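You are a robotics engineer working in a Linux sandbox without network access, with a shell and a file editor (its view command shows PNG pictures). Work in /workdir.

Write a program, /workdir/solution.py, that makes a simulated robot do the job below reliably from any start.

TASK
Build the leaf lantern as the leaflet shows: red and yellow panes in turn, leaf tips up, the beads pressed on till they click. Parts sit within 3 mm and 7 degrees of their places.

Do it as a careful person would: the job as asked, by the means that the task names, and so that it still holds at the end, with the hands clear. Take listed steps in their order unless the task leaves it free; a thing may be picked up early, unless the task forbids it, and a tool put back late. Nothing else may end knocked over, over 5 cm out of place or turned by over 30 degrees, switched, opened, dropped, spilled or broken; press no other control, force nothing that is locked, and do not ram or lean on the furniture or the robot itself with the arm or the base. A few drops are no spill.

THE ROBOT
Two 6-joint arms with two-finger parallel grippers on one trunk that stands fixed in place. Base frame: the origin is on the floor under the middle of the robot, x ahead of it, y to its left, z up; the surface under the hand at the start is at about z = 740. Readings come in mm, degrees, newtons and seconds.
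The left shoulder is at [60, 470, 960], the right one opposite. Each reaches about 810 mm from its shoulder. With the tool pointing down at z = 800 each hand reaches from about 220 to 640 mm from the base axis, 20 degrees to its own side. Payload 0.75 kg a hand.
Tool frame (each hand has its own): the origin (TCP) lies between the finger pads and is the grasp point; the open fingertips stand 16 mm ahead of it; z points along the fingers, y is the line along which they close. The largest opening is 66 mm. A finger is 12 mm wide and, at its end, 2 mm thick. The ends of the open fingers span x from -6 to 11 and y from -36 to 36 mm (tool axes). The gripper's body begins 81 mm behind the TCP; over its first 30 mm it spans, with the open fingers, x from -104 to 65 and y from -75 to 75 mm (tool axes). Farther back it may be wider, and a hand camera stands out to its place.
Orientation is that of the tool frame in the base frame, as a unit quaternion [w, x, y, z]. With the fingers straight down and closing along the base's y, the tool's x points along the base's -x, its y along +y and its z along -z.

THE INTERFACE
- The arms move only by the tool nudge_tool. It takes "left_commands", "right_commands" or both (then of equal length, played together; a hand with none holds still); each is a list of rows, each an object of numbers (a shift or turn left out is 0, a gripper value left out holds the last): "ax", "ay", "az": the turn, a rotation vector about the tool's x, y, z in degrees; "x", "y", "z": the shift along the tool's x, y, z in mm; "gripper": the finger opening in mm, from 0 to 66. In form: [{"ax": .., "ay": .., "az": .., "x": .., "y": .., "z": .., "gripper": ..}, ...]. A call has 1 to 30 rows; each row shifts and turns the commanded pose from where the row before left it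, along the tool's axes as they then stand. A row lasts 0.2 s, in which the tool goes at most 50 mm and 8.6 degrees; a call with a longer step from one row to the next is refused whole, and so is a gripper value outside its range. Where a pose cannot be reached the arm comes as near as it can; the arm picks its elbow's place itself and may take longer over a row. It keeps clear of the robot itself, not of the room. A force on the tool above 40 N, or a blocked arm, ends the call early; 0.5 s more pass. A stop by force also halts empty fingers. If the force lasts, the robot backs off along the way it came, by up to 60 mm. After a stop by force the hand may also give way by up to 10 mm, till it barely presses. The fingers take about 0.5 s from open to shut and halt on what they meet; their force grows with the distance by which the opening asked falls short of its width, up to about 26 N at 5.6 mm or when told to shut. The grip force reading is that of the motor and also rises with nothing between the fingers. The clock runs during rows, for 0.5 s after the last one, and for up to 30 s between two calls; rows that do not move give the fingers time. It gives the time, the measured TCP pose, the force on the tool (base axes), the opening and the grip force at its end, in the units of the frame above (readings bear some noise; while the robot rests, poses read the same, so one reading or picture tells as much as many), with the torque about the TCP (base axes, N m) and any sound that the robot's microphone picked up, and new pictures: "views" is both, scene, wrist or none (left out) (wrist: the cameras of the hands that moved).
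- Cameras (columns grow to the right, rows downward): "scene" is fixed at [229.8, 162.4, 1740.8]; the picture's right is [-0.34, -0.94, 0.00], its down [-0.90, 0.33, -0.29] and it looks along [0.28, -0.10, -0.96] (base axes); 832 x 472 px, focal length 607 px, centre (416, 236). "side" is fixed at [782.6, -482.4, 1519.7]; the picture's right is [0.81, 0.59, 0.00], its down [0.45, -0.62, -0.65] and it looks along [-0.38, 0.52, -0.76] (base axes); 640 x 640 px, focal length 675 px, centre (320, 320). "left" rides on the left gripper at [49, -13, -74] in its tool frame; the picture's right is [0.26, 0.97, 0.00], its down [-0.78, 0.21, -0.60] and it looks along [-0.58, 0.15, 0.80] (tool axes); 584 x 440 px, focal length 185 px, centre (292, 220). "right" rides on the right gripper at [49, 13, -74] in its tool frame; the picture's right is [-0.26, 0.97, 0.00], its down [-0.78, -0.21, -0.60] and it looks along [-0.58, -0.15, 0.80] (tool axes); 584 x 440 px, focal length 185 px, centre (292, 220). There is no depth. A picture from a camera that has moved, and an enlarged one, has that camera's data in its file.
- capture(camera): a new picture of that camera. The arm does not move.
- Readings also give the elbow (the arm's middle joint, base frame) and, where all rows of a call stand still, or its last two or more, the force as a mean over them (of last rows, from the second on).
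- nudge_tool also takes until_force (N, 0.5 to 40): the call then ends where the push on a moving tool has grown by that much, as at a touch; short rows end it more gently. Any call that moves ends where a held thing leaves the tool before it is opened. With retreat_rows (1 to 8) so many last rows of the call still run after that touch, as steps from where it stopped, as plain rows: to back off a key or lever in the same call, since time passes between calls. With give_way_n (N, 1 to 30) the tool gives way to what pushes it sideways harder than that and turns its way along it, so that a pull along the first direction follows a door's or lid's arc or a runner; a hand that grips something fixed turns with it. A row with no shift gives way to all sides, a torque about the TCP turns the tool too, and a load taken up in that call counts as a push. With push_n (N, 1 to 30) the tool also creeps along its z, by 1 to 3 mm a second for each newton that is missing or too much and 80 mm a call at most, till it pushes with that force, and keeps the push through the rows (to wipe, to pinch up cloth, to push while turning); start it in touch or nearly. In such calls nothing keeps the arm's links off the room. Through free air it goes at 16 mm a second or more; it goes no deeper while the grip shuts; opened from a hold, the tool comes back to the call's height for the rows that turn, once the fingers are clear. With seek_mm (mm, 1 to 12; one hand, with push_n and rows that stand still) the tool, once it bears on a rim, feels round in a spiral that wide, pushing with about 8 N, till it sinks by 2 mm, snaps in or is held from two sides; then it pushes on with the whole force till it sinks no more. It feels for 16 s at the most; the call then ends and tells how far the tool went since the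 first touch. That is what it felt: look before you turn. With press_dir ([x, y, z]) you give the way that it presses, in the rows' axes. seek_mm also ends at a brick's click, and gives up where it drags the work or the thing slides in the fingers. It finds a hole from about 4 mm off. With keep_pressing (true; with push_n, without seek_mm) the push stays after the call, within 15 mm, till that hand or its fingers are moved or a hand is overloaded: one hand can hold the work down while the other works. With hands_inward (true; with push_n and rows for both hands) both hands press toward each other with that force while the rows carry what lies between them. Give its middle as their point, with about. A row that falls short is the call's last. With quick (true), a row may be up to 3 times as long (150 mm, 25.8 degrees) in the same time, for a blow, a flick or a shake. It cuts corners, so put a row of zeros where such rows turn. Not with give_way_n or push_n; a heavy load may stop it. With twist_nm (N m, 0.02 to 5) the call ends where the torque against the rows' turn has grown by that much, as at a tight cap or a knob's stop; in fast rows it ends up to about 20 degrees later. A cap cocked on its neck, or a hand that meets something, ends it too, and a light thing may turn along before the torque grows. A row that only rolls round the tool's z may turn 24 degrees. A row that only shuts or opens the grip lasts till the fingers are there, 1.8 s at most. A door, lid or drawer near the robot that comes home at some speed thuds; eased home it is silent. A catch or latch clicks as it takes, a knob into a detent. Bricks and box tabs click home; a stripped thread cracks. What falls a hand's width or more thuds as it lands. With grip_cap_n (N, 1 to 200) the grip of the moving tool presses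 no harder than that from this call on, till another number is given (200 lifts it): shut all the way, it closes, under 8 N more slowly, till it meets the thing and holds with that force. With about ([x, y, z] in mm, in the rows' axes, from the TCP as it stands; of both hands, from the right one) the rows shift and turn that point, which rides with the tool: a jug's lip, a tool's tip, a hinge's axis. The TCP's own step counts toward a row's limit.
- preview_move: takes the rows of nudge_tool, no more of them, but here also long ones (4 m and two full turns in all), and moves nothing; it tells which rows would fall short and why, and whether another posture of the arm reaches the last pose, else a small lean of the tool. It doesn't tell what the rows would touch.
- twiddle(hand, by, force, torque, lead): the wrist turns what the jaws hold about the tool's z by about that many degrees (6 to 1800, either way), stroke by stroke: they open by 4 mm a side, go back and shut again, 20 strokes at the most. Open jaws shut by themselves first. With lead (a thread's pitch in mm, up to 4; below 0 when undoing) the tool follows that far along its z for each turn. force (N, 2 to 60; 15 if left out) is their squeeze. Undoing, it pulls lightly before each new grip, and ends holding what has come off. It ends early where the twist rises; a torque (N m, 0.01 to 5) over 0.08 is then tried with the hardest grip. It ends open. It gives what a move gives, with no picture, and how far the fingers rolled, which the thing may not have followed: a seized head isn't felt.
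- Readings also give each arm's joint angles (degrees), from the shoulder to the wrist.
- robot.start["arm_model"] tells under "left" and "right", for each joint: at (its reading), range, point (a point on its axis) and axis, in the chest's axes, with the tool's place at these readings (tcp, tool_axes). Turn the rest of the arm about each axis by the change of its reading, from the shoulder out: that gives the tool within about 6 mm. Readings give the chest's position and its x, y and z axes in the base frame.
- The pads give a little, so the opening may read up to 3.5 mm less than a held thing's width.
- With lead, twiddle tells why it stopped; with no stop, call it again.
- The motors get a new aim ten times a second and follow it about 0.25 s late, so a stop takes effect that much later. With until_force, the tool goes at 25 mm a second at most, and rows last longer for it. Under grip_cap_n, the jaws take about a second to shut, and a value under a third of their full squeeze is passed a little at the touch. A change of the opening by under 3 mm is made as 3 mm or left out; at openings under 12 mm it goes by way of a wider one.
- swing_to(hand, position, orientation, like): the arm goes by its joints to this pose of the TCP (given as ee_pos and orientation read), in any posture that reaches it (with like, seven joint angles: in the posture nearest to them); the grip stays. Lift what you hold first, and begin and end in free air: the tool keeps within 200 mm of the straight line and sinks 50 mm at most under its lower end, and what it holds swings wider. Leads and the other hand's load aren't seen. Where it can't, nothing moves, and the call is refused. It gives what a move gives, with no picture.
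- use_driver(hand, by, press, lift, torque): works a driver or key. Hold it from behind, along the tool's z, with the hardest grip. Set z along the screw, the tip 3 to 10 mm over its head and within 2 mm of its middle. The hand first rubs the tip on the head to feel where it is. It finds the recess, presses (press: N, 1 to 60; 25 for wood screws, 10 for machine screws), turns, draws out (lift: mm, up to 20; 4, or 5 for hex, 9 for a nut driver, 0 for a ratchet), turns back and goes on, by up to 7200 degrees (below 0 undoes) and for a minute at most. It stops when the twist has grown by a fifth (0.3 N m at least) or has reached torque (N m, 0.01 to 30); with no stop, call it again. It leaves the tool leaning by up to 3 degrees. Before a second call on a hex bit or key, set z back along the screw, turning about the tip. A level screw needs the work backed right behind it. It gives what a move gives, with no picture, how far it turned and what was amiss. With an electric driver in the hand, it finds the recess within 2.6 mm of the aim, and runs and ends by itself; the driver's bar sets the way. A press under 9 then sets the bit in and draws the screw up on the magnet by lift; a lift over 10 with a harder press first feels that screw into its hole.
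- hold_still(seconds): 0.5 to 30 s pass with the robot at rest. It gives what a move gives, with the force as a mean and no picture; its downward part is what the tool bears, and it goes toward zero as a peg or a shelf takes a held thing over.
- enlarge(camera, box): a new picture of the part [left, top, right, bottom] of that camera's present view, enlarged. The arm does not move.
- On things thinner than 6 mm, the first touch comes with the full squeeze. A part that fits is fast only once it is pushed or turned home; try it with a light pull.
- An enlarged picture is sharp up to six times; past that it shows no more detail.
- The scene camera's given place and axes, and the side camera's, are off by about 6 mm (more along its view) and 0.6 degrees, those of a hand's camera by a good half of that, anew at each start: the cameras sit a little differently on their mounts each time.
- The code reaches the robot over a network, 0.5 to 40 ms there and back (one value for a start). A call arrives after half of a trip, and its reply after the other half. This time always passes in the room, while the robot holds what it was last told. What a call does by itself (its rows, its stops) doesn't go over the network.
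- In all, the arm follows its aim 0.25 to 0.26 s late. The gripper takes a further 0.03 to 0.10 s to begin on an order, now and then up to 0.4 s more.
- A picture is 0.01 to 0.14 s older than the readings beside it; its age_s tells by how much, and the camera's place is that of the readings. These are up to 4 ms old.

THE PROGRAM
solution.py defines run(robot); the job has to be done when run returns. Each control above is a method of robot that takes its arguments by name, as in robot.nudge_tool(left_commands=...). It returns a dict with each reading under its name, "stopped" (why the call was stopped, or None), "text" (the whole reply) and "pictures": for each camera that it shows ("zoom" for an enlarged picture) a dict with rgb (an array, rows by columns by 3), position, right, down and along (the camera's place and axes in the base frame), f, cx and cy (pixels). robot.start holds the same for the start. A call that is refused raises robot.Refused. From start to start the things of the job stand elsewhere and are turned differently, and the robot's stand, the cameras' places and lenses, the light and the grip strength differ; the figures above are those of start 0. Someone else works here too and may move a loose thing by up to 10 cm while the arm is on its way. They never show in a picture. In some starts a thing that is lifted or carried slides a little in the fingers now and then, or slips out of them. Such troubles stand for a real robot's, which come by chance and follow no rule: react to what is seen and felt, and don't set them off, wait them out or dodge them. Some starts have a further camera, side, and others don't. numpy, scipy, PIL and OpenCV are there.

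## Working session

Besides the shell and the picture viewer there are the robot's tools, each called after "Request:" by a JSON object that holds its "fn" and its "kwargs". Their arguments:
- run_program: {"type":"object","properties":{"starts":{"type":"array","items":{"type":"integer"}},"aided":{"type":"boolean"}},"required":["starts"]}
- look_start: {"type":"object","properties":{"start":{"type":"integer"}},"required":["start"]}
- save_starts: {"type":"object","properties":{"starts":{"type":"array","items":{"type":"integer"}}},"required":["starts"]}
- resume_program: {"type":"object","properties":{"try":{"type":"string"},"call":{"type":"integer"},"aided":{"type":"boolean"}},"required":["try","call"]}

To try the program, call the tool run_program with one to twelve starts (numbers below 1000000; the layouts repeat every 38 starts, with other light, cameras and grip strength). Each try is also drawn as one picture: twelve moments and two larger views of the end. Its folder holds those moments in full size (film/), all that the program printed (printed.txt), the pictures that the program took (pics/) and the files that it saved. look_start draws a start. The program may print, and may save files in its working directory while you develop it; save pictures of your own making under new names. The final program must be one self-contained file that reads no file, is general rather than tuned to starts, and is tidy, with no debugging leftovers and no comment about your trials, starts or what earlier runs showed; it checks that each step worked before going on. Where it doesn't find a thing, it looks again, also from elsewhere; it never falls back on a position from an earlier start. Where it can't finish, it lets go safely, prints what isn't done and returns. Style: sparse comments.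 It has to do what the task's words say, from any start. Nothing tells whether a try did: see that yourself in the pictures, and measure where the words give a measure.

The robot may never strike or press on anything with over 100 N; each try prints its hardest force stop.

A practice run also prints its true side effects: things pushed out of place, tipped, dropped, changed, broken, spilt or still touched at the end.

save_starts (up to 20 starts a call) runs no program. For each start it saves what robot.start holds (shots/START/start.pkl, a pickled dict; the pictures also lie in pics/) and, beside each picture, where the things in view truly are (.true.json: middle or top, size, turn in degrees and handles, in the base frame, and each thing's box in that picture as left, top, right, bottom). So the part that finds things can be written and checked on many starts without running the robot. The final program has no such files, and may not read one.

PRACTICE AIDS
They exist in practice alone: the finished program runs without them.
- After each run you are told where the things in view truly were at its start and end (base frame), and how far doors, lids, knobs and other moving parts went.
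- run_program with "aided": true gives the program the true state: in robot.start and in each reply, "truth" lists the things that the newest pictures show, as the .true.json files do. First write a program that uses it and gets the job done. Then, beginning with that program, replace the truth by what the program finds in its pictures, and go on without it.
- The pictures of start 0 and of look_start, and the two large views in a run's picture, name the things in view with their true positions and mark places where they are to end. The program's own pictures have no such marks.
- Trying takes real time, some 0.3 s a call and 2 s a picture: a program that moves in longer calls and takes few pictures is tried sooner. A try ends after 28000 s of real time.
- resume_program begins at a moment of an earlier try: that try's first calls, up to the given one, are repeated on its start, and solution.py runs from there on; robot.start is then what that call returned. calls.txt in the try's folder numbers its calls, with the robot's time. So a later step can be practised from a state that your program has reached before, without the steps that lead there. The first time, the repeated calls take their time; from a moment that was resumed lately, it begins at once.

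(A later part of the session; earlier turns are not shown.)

```bash
cd /workdir; ls; wc -l src/*; cat src/a_geom.py src/b_view.py src/c_arm.py
```

```text
__pycache__
dev.py
lib.py
mont.py
pics
plot.py
runs
shots
show.py
solution.py
src
start0
sub.py
summ.py
t1.py
t10.py
t11.py
t12.py
t13.py
t2.py
t3.py
t4.py
t5.py
t6.py
t7.py
t8.py
t9.py
t_fit.py
t_fr.py
t_g2.py
t_g3.py
t_g4.py
t_grid.py
t_hand.py
t_rect.py
   92 src/a_geom.py
  201 src/b_view.py
  430 src/c_arm.py
  216 src/d_shapes.py
  138 src/e_sight.py
  136 src/f_bench.py
  196 src/g_plan.py
   82 src/h_moves.py
  305 src/i_job.py
 1796 total
import collections
import copy
import functools
import heapq
import itertools
import math

import cv2
import numpy as np
from scipy import ndimage
from scipy.linalg import block_diag
from scipy.spatial import ConvexHull, cKDTree
from scipy.spatial.transform import Rotation

cv2.setNumThreads(1)
RAD = math.pi / 180
EX, EY, EZ = np.eye(3)


# ---------------------------------------------------------------- geometry

def unit(v):
    v = np.asarray(v, float)
    return v / np.linalg.norm(v, axis=-1, keepdims=True)


def rot(vec):
    return cv2.Rodrigues(np.asarray(vec, float).reshape(3, 1))[0]


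def rotvec(R):
    return Rotation.from_matrix(R[:3, :3]).as_rotvec()


def frame(R=None, p=(0, 0, 0)):
    T = np.eye(4)
    if R is not None:
        T[:3, :3] = R
    T[:3, 3] = p
    return T


def shift(x=0.0, y=0.0, z=0.0):
    return frame(None, (x, y, z))


def turn(axis, degrees):
    return frame(rot(np.asarray(axis, float) * degrees * RAD))


def raised(T, dz):
    return shift(z=dz) @ T


def inv(T):
    R = T[:3, :3].T
    return frame(R, -R @ T[:3, 3])


def apply(T, pts):
    return np.asarray(pts, float) @ T[:3, :3].T + T[:3, 3]


def nudged(T, d):
    """T shifted by d[:3] and turned by d[3:] about its own origin, in outer axes."""
    return frame(rot(d[3:]) @ T[:3, :3], T[:3, 3] + d[:3])


def gap(A, B):
    """The d for which nudged(A, d) is B."""
    return np.r_[B[:3, 3] - A[:3, 3], rotvec(B[:3, :3] @ A[:3, :3].T)]


def heading(T):
    return math.degrees(math.atan2(T[1, 0], T[0, 0]))


def lean(T):
    return math.degrees(math.acos(min(1.0, max(-1.0, T[2, 2]))))


def wrap(a, period=360.0):
    return (a + period / 2) % period - period / 2


def upright(p, yaw=0.0):
    return shift(*p) @ turn(EZ, yaw)


def ring(radius, z=0.0, n=6, phase=0.0):
    a = (phase + np.arange(n) * 360.0 / n) * RAD
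    return np.c_[radius * np.cos(a), radius * np.sin(a), np.full(n, float(z))]


# ---------------------------------------------------------------- pictures

def soft(x, low, high):
    return np.clip((x - low) / (high - low), 0, 1)


def tones(rgb):
    """Logarithms of red over green, green over blue, and brightness."""
    r, g, b = np.moveaxis(rgb.astype(np.float32) + 4, -1, 0)
    return np.stack([np.log(r / g), np.log(g / b), np.log((r + g + b) / 3)], -1)


TINTS = {
    "green": lambda r, y, v: soft(r, -.08, -.2) * soft(y, -.08, .02),
    "wood": lambda r, y, v: soft(v, .1, .45) * soft(r, -.18, -.05) * soft(r, .42, .28) * soft(y, .9, .6),
    "white": lambda r, y, v: soft(v, .2, .55) * soft(r, -.2, -.1) * soft(y + r, .24, .12),
    "brown": lambda r, y, v: soft(v, .3, -.1) * soft(r, .03, .16) * soft(r, .9, .65) * soft(y, 1, .7),
    "black": lambda r, y, v: soft(v, -.3, -.8) * soft(r, .4, .2),
    "any": lambda r, y, v: 0 * v + 0.6,
    "dark": lambda r, y, v: soft(v, -.2, -.8),
    "orange": lambda r, y, v: soft(v, -.85, -.5) * soft(r, .22, .36) * soft(y, .17, .32) * soft(y, 1.7, 1.3),
    "red": lambda r, y, v: soft(r, .45, .7) * soft(y - r, -.1, -.3) * soft(v, -1.3, -.9),
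    "yellow": lambda r, y, v: soft(y - r, .5, .9) * soft(v, -.9, -.5),
}


def is_green(rgb):
    r, g, b = cv2.split(cv2.GaussianBlur(rgb, (0, 0), 1.2).astype(np.float32) + 2)
    return (g > 1.16 * r) & (g > 0.98 * b) & (g < 1.6 * b) & (g > 22)


class View:
    """A picture with its camera's pose T (x right, y down, z along the view)."""

    def __init__(self, pic):
        self.rgb = np.asarray(pic["rgb"])
        self.smooth = cv2.GaussianBlur(self.rgb, (0, 0), 0.7)
        self.f, self.c = float(pic["f"]), np.array([pic["cx"], pic["cy"]], float) - 0.5
        u, _, vt = np.linalg.svd(np.c_[pic["right"], pic["down"], pic["along"]])
        self.T = self.told = frame(u @ vt, pic["position"])
        self.size = np.array(self.rgb.shape[1::-1])
        self.tone, self.free = np.array([0, 0, 4.6]), None

    def balance(self, tone):
        """Take the colour cast and the exposure from the mat, if enough of it shows."""
        mat = self.smooth[::3, ::3][is_green(self.rgb)[::3, ::3]]
        self.tone = tone if len(mat) < 800 else (np.median(tones(mat), 0) - (-0.4, 0.13, 0)) * (0.6, 0.6, 1)

    def mask(self, solids):
        """Note which parts of the picture these bodies leave free."""
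        px = np.stack(np.meshgrid(np.arange(2, self.size[0], 4), np.arange(2, self.size[1], 4)), -1)
        far, hidden = apply(self.T, 900 * self.rays(px.reshape(-1, 2))), False
        for solid, T in solids:
            hidden = hidden | solid.hides(apply(inv(T), self.T[:3, 3]), apply(inv(T), far), 1.2)
        self.free = ~hidden.reshape(px.shape[:2])

    def local(self, pts):
        return (np.asarray(pts, float) - self.T[:3, 3]) @ self.T[:3, :3]

    def project(self, pts):
        p = self.local(pts)
        return self.f * p[..., :2] / np.maximum(p[..., 2:], 1e-3) + self.c

    def rays(self, px):
        px = np.asarray(px, float)
        return np.concatenate([(px - self.c) / self.f, np.ones(px.shape[:-1] + (1,))], -1)

    def shows(self, px):
        at = np.clip(px, 3, self.size - 5)
        cell = (at // 4).astype(int)
        return (at == px).all(-1) & self.free[cell[..., 1], cell[..., 0]]

    def colours(self, px):
        px = np.clip(px, 0, self.size - 1).astype(np.float32)
        return cv2.remap(self.smooth, px[..., 0], px[..., 1], cv2.INTER_LINEAR)

    def tint(self, name, rgb):
        return TINTS[name](*np.moveaxis(tones(rgb) - self.tone.astype(np.float32), -1, 0))


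def grid_ridges(view):
    """Points on the mat's printed lines: their places, directions and contrasts."""
    mask = cv2.erode(is_green(view.rgb).astype(np.uint8), np.ones((5, 5), np.uint8))
    g = np.log(view.rgb.astype(np.float32).sum(2) + 12)
    g = cv2.GaussianBlur(g, (0, 0), 1.0)
    d1, d2, mid = np.array([-0.5, 0, 0.5]), np.array([1.0, -2, 1]), np.array([0.0, 1, 0])
    gx, gy, xx, yy, xy = (cv2.sepFilter2D(g, -1, a, b) for a, b in
                          ((d1, mid), (mid, d1), (d2, mid), (mid, d2), (d1, d1)))
    root = np.sqrt((xx - yy) ** 2 / 4 + xy ** 2)
    strong, weak = root - (xx + yy) / 2, root + (xx + yy) / 2
    v, u = np.nonzero((mask > 0) & (strong > 0.012) & (np.abs(weak) < 0.35 * strong))
    a = 0.5 * np.arctan2(2 * xy[v, u], (xx - yy)[v, u]) + math.pi / 2
    n = np.c_[np.cos(a), np.sin(a)]
    t = (gx[v, u] * n[:, 0] + gy[v, u] * n[:, 1]) / strong[v, u]
    keep = np.abs(t) < 0.55
    return (np.c_[u, v] + t[:, None] * n)[keep], a[keep] + math.pi / 2, strong[v, u][keep]


def line_planes(view, px, angle):
    """Normals of the planes through the camera and lines of the picture."""
    return unit(np.cross(view.rays(px), np.c_[np.cos(angle), np.sin(angle), np.zeros(len(px))]))


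def grid_turn(view, px, angle, R):
    """The camera's orientation from long straight runs of the grid's lines."""
    some = slice(None, None, 1 + len(px) // 500)
    at, along = px[some].copy(), angle[some].copy()
    near = cKDTree(px).query(at, min(len(px), 300))[1]
    for length, width in ((5, 1.2), (9, 0.9), (15, 0.7), (25, 0.6), (40, 0.5)):
        cos, sin = np.cos(along)[:, None], np.sin(along)[:, None]
        dx, dy = np.moveaxis(px[near] - at[:, None], -1, 0)
        s, t = dx * cos + dy * sin, dy * cos - dx * sin
        w = (np.abs(s) < length) * np.exp(-0.5 * (t / width) ** 2) * (np.abs(np.sin(angle[near] - along[:, None])) < 0.3)
        count = w.sum(1) + 1e-6
        s0, t0 = (w * s).sum(1) / count, (w * t).sum(1) / count
        spread = (w * (s - s0[:, None]) ** 2).sum(1) + 1
        slope = (w * (s - s0[:, None]) * t).sum(1) / spread
        at += (t0 - slope * s0)[:, None] * np.c_[-sin, cos]
        along += np.arctan(slope)
    planes = line_planes(view, at, along)
    for scale in (0.15, 0.1, 0.06, 0.04, 0.02, 0.015, 0.01, 0.01):
        n = planes @ R.T
        axis = (np.abs(n[:, 0]) > np.abs(n[:, 1])).astype(int)
        e, J = n[np.arange(len(n)), axis], np.cross(n, np.eye(3)[axis])
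        w = spread * (count > 12) / (1 + (e / scale) ** 2) ** 2
        R = rot(np.linalg.solve((J.T * w) @ J + np.eye(3), -(J.T * w) @ e)) @ R
    return R


def fit_grid(view, rays, strength, axis, R, p, centre, stages):
    """Fit the camera to the nearest grid lines, first round centre and then ever wider."""
    rows, R0 = np.arange(len(rays)), R
    for reach, scale in stages:
        d = rays @ R.T
        hit = d * (-p[2] / d[:, 2:])
        at = (hit + p)[rows, axis]
        e = wrap(at, 10)
        grad = np.eye(3)[axis] - np.outer(d[rows, axis] / d[:, 2], EZ)
        J = np.c_[grad, np.cross(hit, grad)]
        coarse = np.linalg.norm(grad, axis=1) * (hit @ R[:, 2]) / view.f
        w = np.minimum(strength, 0.06) / 0.06 * (coarse < 2.0) / coarse ** 2
        w *= np.exp(-0.5 * np.sum(((hit + p)[:, :2] - centre) ** 2, 1) / reach ** 2)
        w /= (1 + (e / (scale * np.maximum(coarse, 0.8))) ** 2) ** 2
        hold = np.r_[1e-3, 1e-3, 1e-3, [3 / RAD ** 2] * 3]
        H = (J.T * w) @ J + np.diag(hold)
        step = np.linalg.solve(H, -(J.T * w) @ e - hold * np.r_[0, 0, 0, rotvec(R @ R0.T)])
        p, R = p + step[:3], rot(step[3:]) @ R
    sharp = coarse < 2.0
    fits = sharp & (np.abs(e) < 0.6 * np.maximum(coarse, 0.7))
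    share = min(fits[axis == k].sum() / (sharp[axis == k].sum() + 15) for k in (0, 1))
    return share, frame(R, p), np.linalg.inv(H), fits, at, coarse


def grid_pose(view, guess, lost):
    """The camera's pose over the mat (the plane z = 0, bold lines at multiples of 50) and its covariance."""
    px, angle, strength = grid_ridges(view)
    if len(px) < 300:
        return None
    R, p = guess[:3, :3], guess[:3, 3]
    if lost:
        R = grid_turn(view, px, angle, R)
    rays, n = view.rays(px), np.abs(line_planes(view, px, angle) @ R.T)
    down = -(unit(rays) @ R.T)[:, 2]
    coarse = p[2] / np.maximum(down, 1e-3) ** 1.5 / view.f / np.linalg.norm(rays, axis=1) ** 1.5
    keep = (down > 0.2) & (coarse < 2.4) & (n[:, :2].min(1) < 0.2)
    rays, strength, coarse, axis = rays[keep], strength[keep], coarse[keep], (n[keep, 0] < n[keep, 1]).astype(int)
    if min((axis == 0).sum(), (axis == 1).sum()) < 100:
        return None

    # Seeds: patches of the mat, and the heights at which their lines fall in step with a 10 mm pitch.
    d = rays @ R.T
    spot = -d[:, :2] / d[:, 2:]
    slope = spot[np.arange(len(spot)), axis]
    heights = p[2] + (np.arange(-30, 30.1, 0.5) if lost else np.arange(-2, 2.1, 0.5))
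    some = slice(None, None, 1 + len(spot) // 1500)
    waves = np.exp(2j * math.pi / 10 * np.outer(heights, slope[some]))
    seeds = []
    for centre in spot[np.argsort(coarse)[:len(spot) * 2 // 3:len(spot) // 18]]:
        near = np.exp(-0.5 * np.sum((spot[some] - centre) ** 2, 1) * (p[2] / (35 if lost else 80)) ** 2)
        sums = np.stack([waves @ (near * (axis[some] == k)) for k in (0, 1)], 1)
        best = np.argmax(np.abs(sums).prod(1))
        at = p[:2] + wrap(-np.angle(sums[best]) * 10 / (2 * math.pi) - p[:2], 10)
        seeds.append((np.abs(sums[best]).prod(), np.r_[at, heights[best]], at + centre * heights[best]))
    stages = [(30, 1.5), (40, 1.2), (55, 1), (75, 1), (100, 1), (150, .8), (300, .6), (900, .4), (900, .4), (900, .3)]
    for _, start, centre in sorted(seeds, key=lambda s: -s[0])[:7:2]:
        share, T, cov, fits, at, coarse = fit_grid(view, rays, strength, axis, R, start, centre, stages[0 if lost else 4:])
        if share > 0.78:
            break
    else:
        return None
    for k in (0, 1):
        pitch = 10
        if lost:
            m = fits & (axis == k)
            line, level = np.round(at[m] / 10).astype(int) % 5, strength[m] * coarse[m]
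            T[k, 3] -= 10 * np.argmax([np.median(level[line == i]) if (line == i).sum() > 8 else 0 for i in range(5)])
            pitch = 50
        T[k, 3] = guess[k, 3] + wrap(T[k, 3] - guess[k, 3], pitch)
    return T, cov


# ---------------------------------------------------------------- arms

JOINTS = [0, 1, 3, 4, 5, 6]
SURFACE = 745.0


class Trouble(Exception):
    """A step that did not work as meant."""


class Lost(Trouble):
    def __init__(self, thing, how):
        super().__init__("the %s %s" % (thing.kind.name, how))
        self.thing = thing


def angle_about(axis, a, b):
    return math.atan2(axis @ np.cross(a, b), a @ b - (a @ axis) * (b @ axis))


class Chain:
    """An arm's kinematics as its motors see it, in the base frame."""

    def __init__(self, model, chest):
        self.axes = unit(np.array(model["axis"])[JOINTS])
        self.points = np.array(model["point"])[JOINTS] + chest
        self.limits = np.array(model["range"])[JOINTS] * RAD
        u, _, vt = np.linalg.svd(np.array(model["tool_axes"]).T)
        self.home = frame(u @ vt, np.array(model["tcp"]) + chest)
        self.home, self.axes, self.points = self.links(-np.array(model["at"])[JOINTS] * RAD)
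        self.shoulder, self.elbow, self.wrist = self.points[[1, 2, 4]]
        self.wrist_in_tool = apply(inv(self.home), self.wrist)

    def links(self, q):
        """The tool's pose, and each joint's axis and point."""
        R, p = np.eye(3), np.zeros(3)
        axes, points = np.empty((6, 3)), np.empty((6, 3))
        for i in range(6):
            axes[i], points[i] = R @ self.axes[i], R @ self.points[i] + p
            R = R @ rot(self.axes[i] * q[i])
            p = points[i] - R @ self.points[i]
        return frame(R, p) @ self.home, axes, points

    def fk(self, q):
        return self.links(q)[0]

    def jacobian(self, q):
        T, axes, points = self.links(q)
        return T, np.r_[np.cross(axes, T[:3, 3] - points).T, axes.T]

    def ik(self, T):
        """Joint angles with the elbow up and the wrist bent down; None out of reach."""
        a = self.axes
        goal = apply(T, self.wrist_in_tool) - self.shoulder
        upper, fore = self.elbow - self.shoulder, self.wrist - self.elbow
        cos = (goal @ goal - upper @ upper - fore @ fore) / (2 * math.sqrt((upper @ upper) * (fore @ fore)))
        if abs(cos) > 1:
            return None
        q = np.zeros(6)
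        q[0] = angle_about(a[0], np.cross(a[1], EZ), goal)
        q[2] = math.acos(cos) - angle_about(a[2], upper, fore)
        q[1] = angle_about(a[1], upper + rot(a[2] * q[2]) @ fore, rot(-a[0] * q[0]) @ goal)
        rest = (rot(a[0] * q[0]) @ rot(a[1] * (q[1] + q[2]))).T @ T[:3, :3] @ self.home[:3, :3].T
        aim = rest @ a[5]
        q[4] = math.acos(np.clip(aim @ a[5], -1, 1))
        q[3] = angle_about(a[3], rot(a[4] * q[4]) @ a[5], aim)
        q[5] = angle_about(a[5], a[4], (rot(a[3] * q[3]) @ rot(a[4] * q[4])).T @ rest @ a[4])
< truncated lines 409-451 >
...6] @ self.stretch(points)
        return self.stand() @ T

    def lens(self):
        return nudged(self.mount, self.x[18:24])

    def joints(self, T):
        T = inv(self.stand()) @ T
        true = self.chain.ik(T)
        if true is None:
            return None
        true = self.chain.ik(shift(*-self.x[24:26] @ self.stretch(self.chain.links(true)[2])) @ T)
        if true is None:
            return None
        return true - self.offsets(true - self.offsets(true - self.x[:6]))

    def expect(self, q):
        """The camera's pose at q, its derivative by the state, and its covariance."""
        fade = np.r_[np.ones(26), [self.nearness(q)] * 6]
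        self.x *= fade
        self.P = self.P * np.outer(fade, fade) + np.diag((1 - fade ** 2) * self.LOCAL ** 2)
        self.seen_at = q.copy()
        tool, stand = self.tool(q), self.stand()
        T = tool @ self.lens()
        _, axes, points = self.chain.links(q + self.offsets(q))
        axes, points = axes @ stand[:3, :3].T, apply(stand, points)
        J = np.r_[np.cross(axes, T[:3, 3] - points).T, axes.T]
        H = np.zeros((6, 32))
        H[:, :6], H[:, 6:12], H[:, 26:] = J, J * self.load(q), J
        H[:, 12:18] = np.eye(6)
        H[:3, 15:18] = np.cross(np.eye(3), T[:3, 3] - stand[:3, 3]).T
        H[:3, 18:21] = H[3:, 21:24] = tool[:3, :3]
        H[:3, 24:26] = self.stretch(points).T
        return T, H, H @ self.P @ H.T + np.diag([.15 ** 2] * 3 + [(.05 * RAD) ** 2] * 3)

    def loosen(self, at, shifts, degrees):
        """Allow for the mat having slid, and turned about a point."""
        root = np.zeros((32, 3))
        root[12, 0] = root[13, 1] = shifts
        root[12:18, 2] = np.r_[np.cross(EZ, self.x[12:15] - at), EZ] * degrees * RAD
        self.P = self.P + root @ root.T

    def learn(self, q, seen, cov, gate=60):
        for _ in range(3):
            T, H, S = self.expect(q)
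            e, S = gap(T, seen), S + cov
            if _ == 0:
                before, self.surprise = self.x.copy(), e @ np.linalg.solve(S, e)
                if self.surprise > gate:
                    return False
            K = np.linalg.solve(S, H @ self.P).T
            self.x = before + K @ (e + H @ (self.x - before))
        self.P = self.P - K @ H @ self.P
        self.P = (self.P + self.P.T) / 2
        return True


class Bands:
    """How far a command has to lead each joint to move it one way: a regression on the joint's load."""

    LOADS = np.array([1, 13, 6, 1.5, 1.5, 1])
    SPREAD = np.outer([.08, .3, .15, .08, .12, .08], [1, 1, .7, .7]) * RAD
    NOISE = np.array([.12, .15, .14, .3, .2, .3]) * RAD

    def __init__(self):
        self.x = np.array([[0, 0, .14, 0], [-.15, -.45, .6, .5], [.1, 0, .3, 0],
                           [0, 0, .12, 0], [-.05, 0, .24, 0], [0, 0, .14, 0]]) * RAD
        self.P = np.array([np.diag(s ** 2) for s in self.SPREAD])

    def terms(self, load, way):
        load, way = load / self.LOADS, way * np.ones(6)
        return np.c_[np.ones(6), load, way, way * np.abs(load)]

    def lead(self, load, way):
        return (self.terms(load, way) * self.x).sum(1)

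    def learn(self, load, way, miss, moved):
        for j, h in enumerate(self.terms(load, way)):
            if moved[j]:
                P = self.P[j] + np.diag((self.SPREAD[j] * 0.04) ** 2)
                gain = P @ h / (h @ P @ h + self.NOISE[j] ** 2)
                self.x[j] += gain * np.clip(miss[j], -4 * self.NOISE[j], 4 * self.NOISE[j])
                self.P[j] = P - np.outer(gain, h @ P)


class Arm:
    """One arm. Poses are true poses over the mat; commands allow for each joint's dead band."""

    STIFFNESS = np.array([43, 265, 227, 78, 37, 10.4]) * 1000

    def __init__(self, robot, side):
        self.robot, self.side, self.other = robot, side, None
        self.chain = Chain(robot.start["arm_model"][side], np.array(robot.start["chest position"]))
        self.read(robot.start)
        self.cal = Calibration(self.chain, inv(self.chain.fk(self.q)) @ View(robot.start["pictures"][side]).told)
        self.command = self.q.copy()
        self.bands, self.hand = Bands(), Hand(side)
        self.opening = self.width
        self.locks, self.tone = 0, np.array([0, 0, 4.6])
        self.heard = []
        self.thing = self.hold = self.grasp = self.held_width = None
        self.parked = False

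    def read(self, reply):
        w, x, y, z = reply[self.side + "_orientation"]
        self.q = np.array(reply[self.side + "_joint angles"])[JOINTS] * RAD
        self.refine(frame(Rotation.from_quat([x, y, z, w]).as_matrix(), reply[self.side + "_ee_pos"]), 0.04, 0.04)
        self.width = reply[self.side + "_gripper_width"]
        self.force = np.array(reply.get(self.side + "_mean force", reply[self.side + "_contact_force"]))

    def refine(self, told, turn_noise, joint_noise):
        T, J = self.chain.jacobian(self.q)
        w = 1 / np.r_[[0.06] * 3, [turn_noise * RAD] * 3]
        A = np.r_[J * w[:, None], np.eye(6) / (joint_noise * RAD)]
        self.q = self.q + np.linalg.lstsq(A, np.r_[gap(T, told) * w, np.zeros(6)], rcond=None)[0]

    def listen(self, reply):
        self.heard += [line for line in reply["text"].splitlines() if line.startswith("heard")]
        return reply

    def take_in(self, reply):
        self.read(reply)
        self.other.read(reply)
        self.listen(reply)
        ODD(reply)  # dev
        return not reply["stopped"] and "out of reach" not in reply["text"]

    @property
    def pose(self):
        return self.cal.tool(self.q)

    def forearm(self, q):
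        wrist, elbow = apply(self.cal.stand(), self.chain.links(q)[2][[4, 2]])
        along = unit(elbow - wrist)
        across = unit(np.cross(along, EZ))
        return frame(np.c_[across, np.cross(along, across), along], wrist)

    def solids(self, q=None):
        q = self.q if q is None else q
        return self.hand.solids(self.cal.tool(q), self.width) + [(FOREARM.solids[0], self.forearm(q))]

    def trunk(self):
        return [(solid, self.cal.stand()) for solid in TRUNK]

    def edge(self, q, way):
        return self.bands.lead(self.cal.load(q), way)

    def rest(self):
        """Tell the motors to stay where they are, which also makes their command known."""
        self.command = self.q + self.edge(self.q, 0)
        T = self.chain.fk(self.command)
        x, y, z, w = Rotation.from_matrix(T[:3, :3]).as_quat()
        try:
            self.take_in(self.robot.swing_to(hand=self.side, position=T[:3, 3].tolist(), orientation=[w, x, y, z]))
        except self.robot.Refused:
            self.command = self.q.copy()

    def send(self, commands, pause=0, grip=None, **options):
        """Play joint commands, one a row."""
        T, rows = self.chain.fk(self.command), []
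        for self.command in commands:
            d = gap(T, self.chain.fk(self.command))
            n = int(max(np.linalg.norm(d[:3]) / 48, np.linalg.norm(d[3:]) / (8.3 * RAD))) + 1
            for _ in range(n):
                step = np.r_[d[:3] @ T[:3, :3], d[3:] @ T[:3, :3] / RAD] / n
                rows.append(dict(zip(("x", "y", "z", "ax", "ay", "az"), map(float, step))))
                T = nudged(T, d / n)
        rows += [{} for _ in range(pause)]
        if grip is not None:
            rows[0]["gripper"] = self.opening = float(grip)
        for i in range(0, len(rows), 30):
            if not self.take_in(self.robot.nudge_tool(**{self.side + "_commands": rows[i:i + 30]}, **options)):
                self.rest()
                return False
        return True

    def follow(self, path, free=True, **options):
        """Go through joint angles, leading each joint by its dead band; in free air, learn those bands."""
        commands, anchor, way, run = [], self.q.copy(), np.zeros(6), np.zeros(6)
        for q in path:
            moves = np.abs(q - anchor) > 0.04 * RAD
            run = np.where(moves & (np.sign(q - anchor) != way), 0, run) + moves * np.abs(q - anchor)
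            way, anchor = np.where(moves, np.sign(q - anchor), way), np.where(moves, q, anchor)
            commands.append(anchor + self.edge(q, way))
        q0, c0 = self.q.copy(), self.command.copy()  # dev
        done = self.send(commands, **options)
        MOVES.append((self.side, free, len(path), options.get('pause', 0), q0, c0, anchor, way, run, commands[-1], self.q.copy(), self.cal.load(anchor), self.jacobian(self.pose[:3, 3]), self.robot.n))  # dev
        if done and free:
            self.bands.learn(self.cal.load(anchor), way, anchor - self.q, run > 0.15 * RAD)
        return done

    def reachable(self, T, bend=17, wrist=13):
        q = self.cal.joints(T)
        if q is None or q[2] < bend * RAD or q[4] < wrist * RAD:
            return None
        room = np.minimum(q - self.chain.limits[:, 0], self.chain.limits[:, 1] - q)
        return q if room.min() > bend / 3 * RAD else None

    @staticmethod
    def fractions(rows):
        n = int(rows * 1.25 + 1.5)
        speed = np.minimum(1, np.minimum(np.arange(n) + 1, n - np.arange(n) - 0.5) / max(1, min(3, n / 3)))
        return np.cumsum(speed) / speed.sum()

    def straight(self, A, B, step=25):
        """Joint angles along a straight line; None if it leaves the arm's reach."""
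        d = gap(A, B)
        rows = max(np.linalg.norm(d[:3]) / step, np.linalg.norm(d[3:]) / (5 * RAD))
        path = [self.reachable(nudged(A, d * s), 6, 4) for s in np.r_[0, self.fractions(rows)]]
        if all(q is not None for q in path) and np.abs(np.diff(path, axis=0)).max() < 40 * RAD:
            return path[1:]

    def curved(self, a, b):
        """Joint angles evenly from a to b."""
        along = [self.chain.fk(a + (b - a) * s) for s in np.linspace(0, 1, 6)]
        d = np.array([gap(A, B) for A, B in zip(along, along[1:])])
        rows = max(np.linalg.norm(d[:, :3], axis=1).sum() / 36, np.linalg.norm(d[:, 3:], axis=1).sum() / (7 * RAD),
                   np.abs(b - a).max() / (9 * RAD))
        return [a + (b - a) * s for s in self.fractions(rows)]

    def line(self, T, step=25, **options):
        path = self.straight(self.pose, T, step)
        if path is None:
            raise Trouble("no straight way for the %s arm" % self.side)
        return self.follow(path, **options)

    def jacobian(self, point):
        _, axes, points = self.chain.links(self.q + self.cal.offsets(self.q))
        return np.r_[np.cross(axes, apply(inv(self.cal.stand()), point) - points).T, axes.T]

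    def settle(self, T, tip=(0, 0, 0), tol=(0.6, 1.5, 0.8), tries=6):
        """Bring the tool's point tip to where pose T has it; tol is level and upright mm, and degrees."""
        weight = 1 / np.r_[tol[0], tol[0], tol[1], [tol[2] * RAD] * 3]
        at, boost = shift(*tip), 1
        for n in range(tries + 1):
            now = self.pose @ at
            e = gap(now, T @ at) * weight
            off = max(np.linalg.norm(e[:2]), abs(e[2]), np.linalg.norm(e[3:]))
            if off < 1 + 0.08 * n or n == tries:
                return off
            J = self.jacobian(now[:3, 3]) * weight[:, None]
            best = None
            for used in map(np.array, itertools.product((False, True), repeat=6)):
                dq, A = np.zeros(6), J[:, used]
                dq[used] = np.linalg.solve(A.T @ A + np.eye(used.sum()) / (3 * RAD) ** 2, A.T @ e)
                cost = np.sum((J @ dq - e) ** 2) + np.sum((A * 0.05 * RAD) ** 2) + 0.01 * used.sum()
                if best is None or cost < best[0]:
                    best = cost, dq
            before = self.q
            self.follow([before + best[1] * boost], pause=1)
            boost = min(boost + 0.7, 3) if np.linalg.norm(J @ (self.q - before)) < 0.3 * off else 1

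    def press(self, q, point, force, rows=3):
        """With the joints at q, bear on a point with a force through their springs."""
        bend = self.jacobian(point)[:3].T @ force / self.STIFFNESS
        goal = q + bend + self.edge(q, np.clip(bend / (0.5 * RAD), -1, 1))
        return self.send([self.command + (goal - self.command) * (i + 1) / rows for i in range(rows)], pause=2)

    def grip(self, opening, **options):
        self.send([], pause=2, grip=opening, **options)
        return self.width

    def picture(self, pic):
        view = View(pic)
        self.refine(view.told @ inv(self.cal.mount), 0.01, 0.5)
        view.q, view.T = self.q, self.pose @ self.cal.lens()
        view.mask(self.hand.seen_solids(self.pose, self.width + (1 if self.thing else 0)))
        return view

    def capture(self):
        view = self.picture(self.listen(self.robot.capture(camera=self.side))["pictures"][self.side])
        view.balance(self.tone)
        view.locked, self.tone = self.true_up(view), view.tone
        view.T = self.pose @ self.cal.lens()
        return view

    def enlarge(self, view, pts, margin=8):
        """An enlarged picture of these points, or None if view doesn't hold them or that gains little."""
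        px = view.project(pts[view.local(pts)[:, 2] > 5])
        if not len(px):
            return None
        low = np.maximum(px.min(0) - margin, 0).astype(int)
        high = np.minimum(px.max(0) + margin, view.size - 1).astype(int) + 1
        if (high - low).min() < 12 or ((high - low) / view.size).max() > 0.7:
            return None
        zoom = self.picture(self.robot.enlarge(camera=self.side, box=np.r_[low, high].tolist())["pictures"]["zoom"])
        px = np.stack(np.meshgrid(*np.linspace(10, zoom.size - 10, 30).T), -1)
        same = view.colours(view.project(apply(view.T, zoom.rays(px))))
        zoom.tone = view.tone + np.median(tones(zoom.colours(px)) - tones(same), (0, 1))
        return zoom

    def true_up(self, view):
        """Learn from the mat's grid in a picture where the arm truly is."""
        self.cal.loosen(self.pose[:3, 3], 0.03, 0.005)
        guess, _, S = self.cal.expect(view.q)
        spread = np.sqrt(np.diag(S))
        sure = spread[:3].max() < 1.5 and spread[3:].max() < 0.6 * RAD
        for lost in (False, True)[not sure:]:
            found = grid_pose(view, guess, lost)
            if found is not None and self.cal.learn(view.q, *found):
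                self.locks += 1
                return True
        if found is None or not sure:
            return False
        slid = copy.deepcopy(self.cal)
        slid.loosen(guess[:3, 3], 10, 1.5)
        P('  mat?', gap(guess, found[0]) / DEG, self.cal.surprise)  # dev
        if not slid.learn(view.q, *found, gate=25):
            return False
        self.other.cal.x[12:18] += slid.x[12:18] - self.cal.x[12:18]
        self.other.cal.loosen(guess[:3, 3], 0.5, 0.15)
        P('  MAT SLID', (slid.x[12:18] - self.cal.x[12:18]) / DEG)  # dev
        self.cal = slid
        return True


def pointing(p, yaw=0.0, tilt=0.0):
    """The tool at p, fingers down, then tilted so that they point toward the heading yaw."""
    return upright(p, yaw) @ frame(np.diag([-1.0, 1, -1])) @ turn(EY, -tilt)
```

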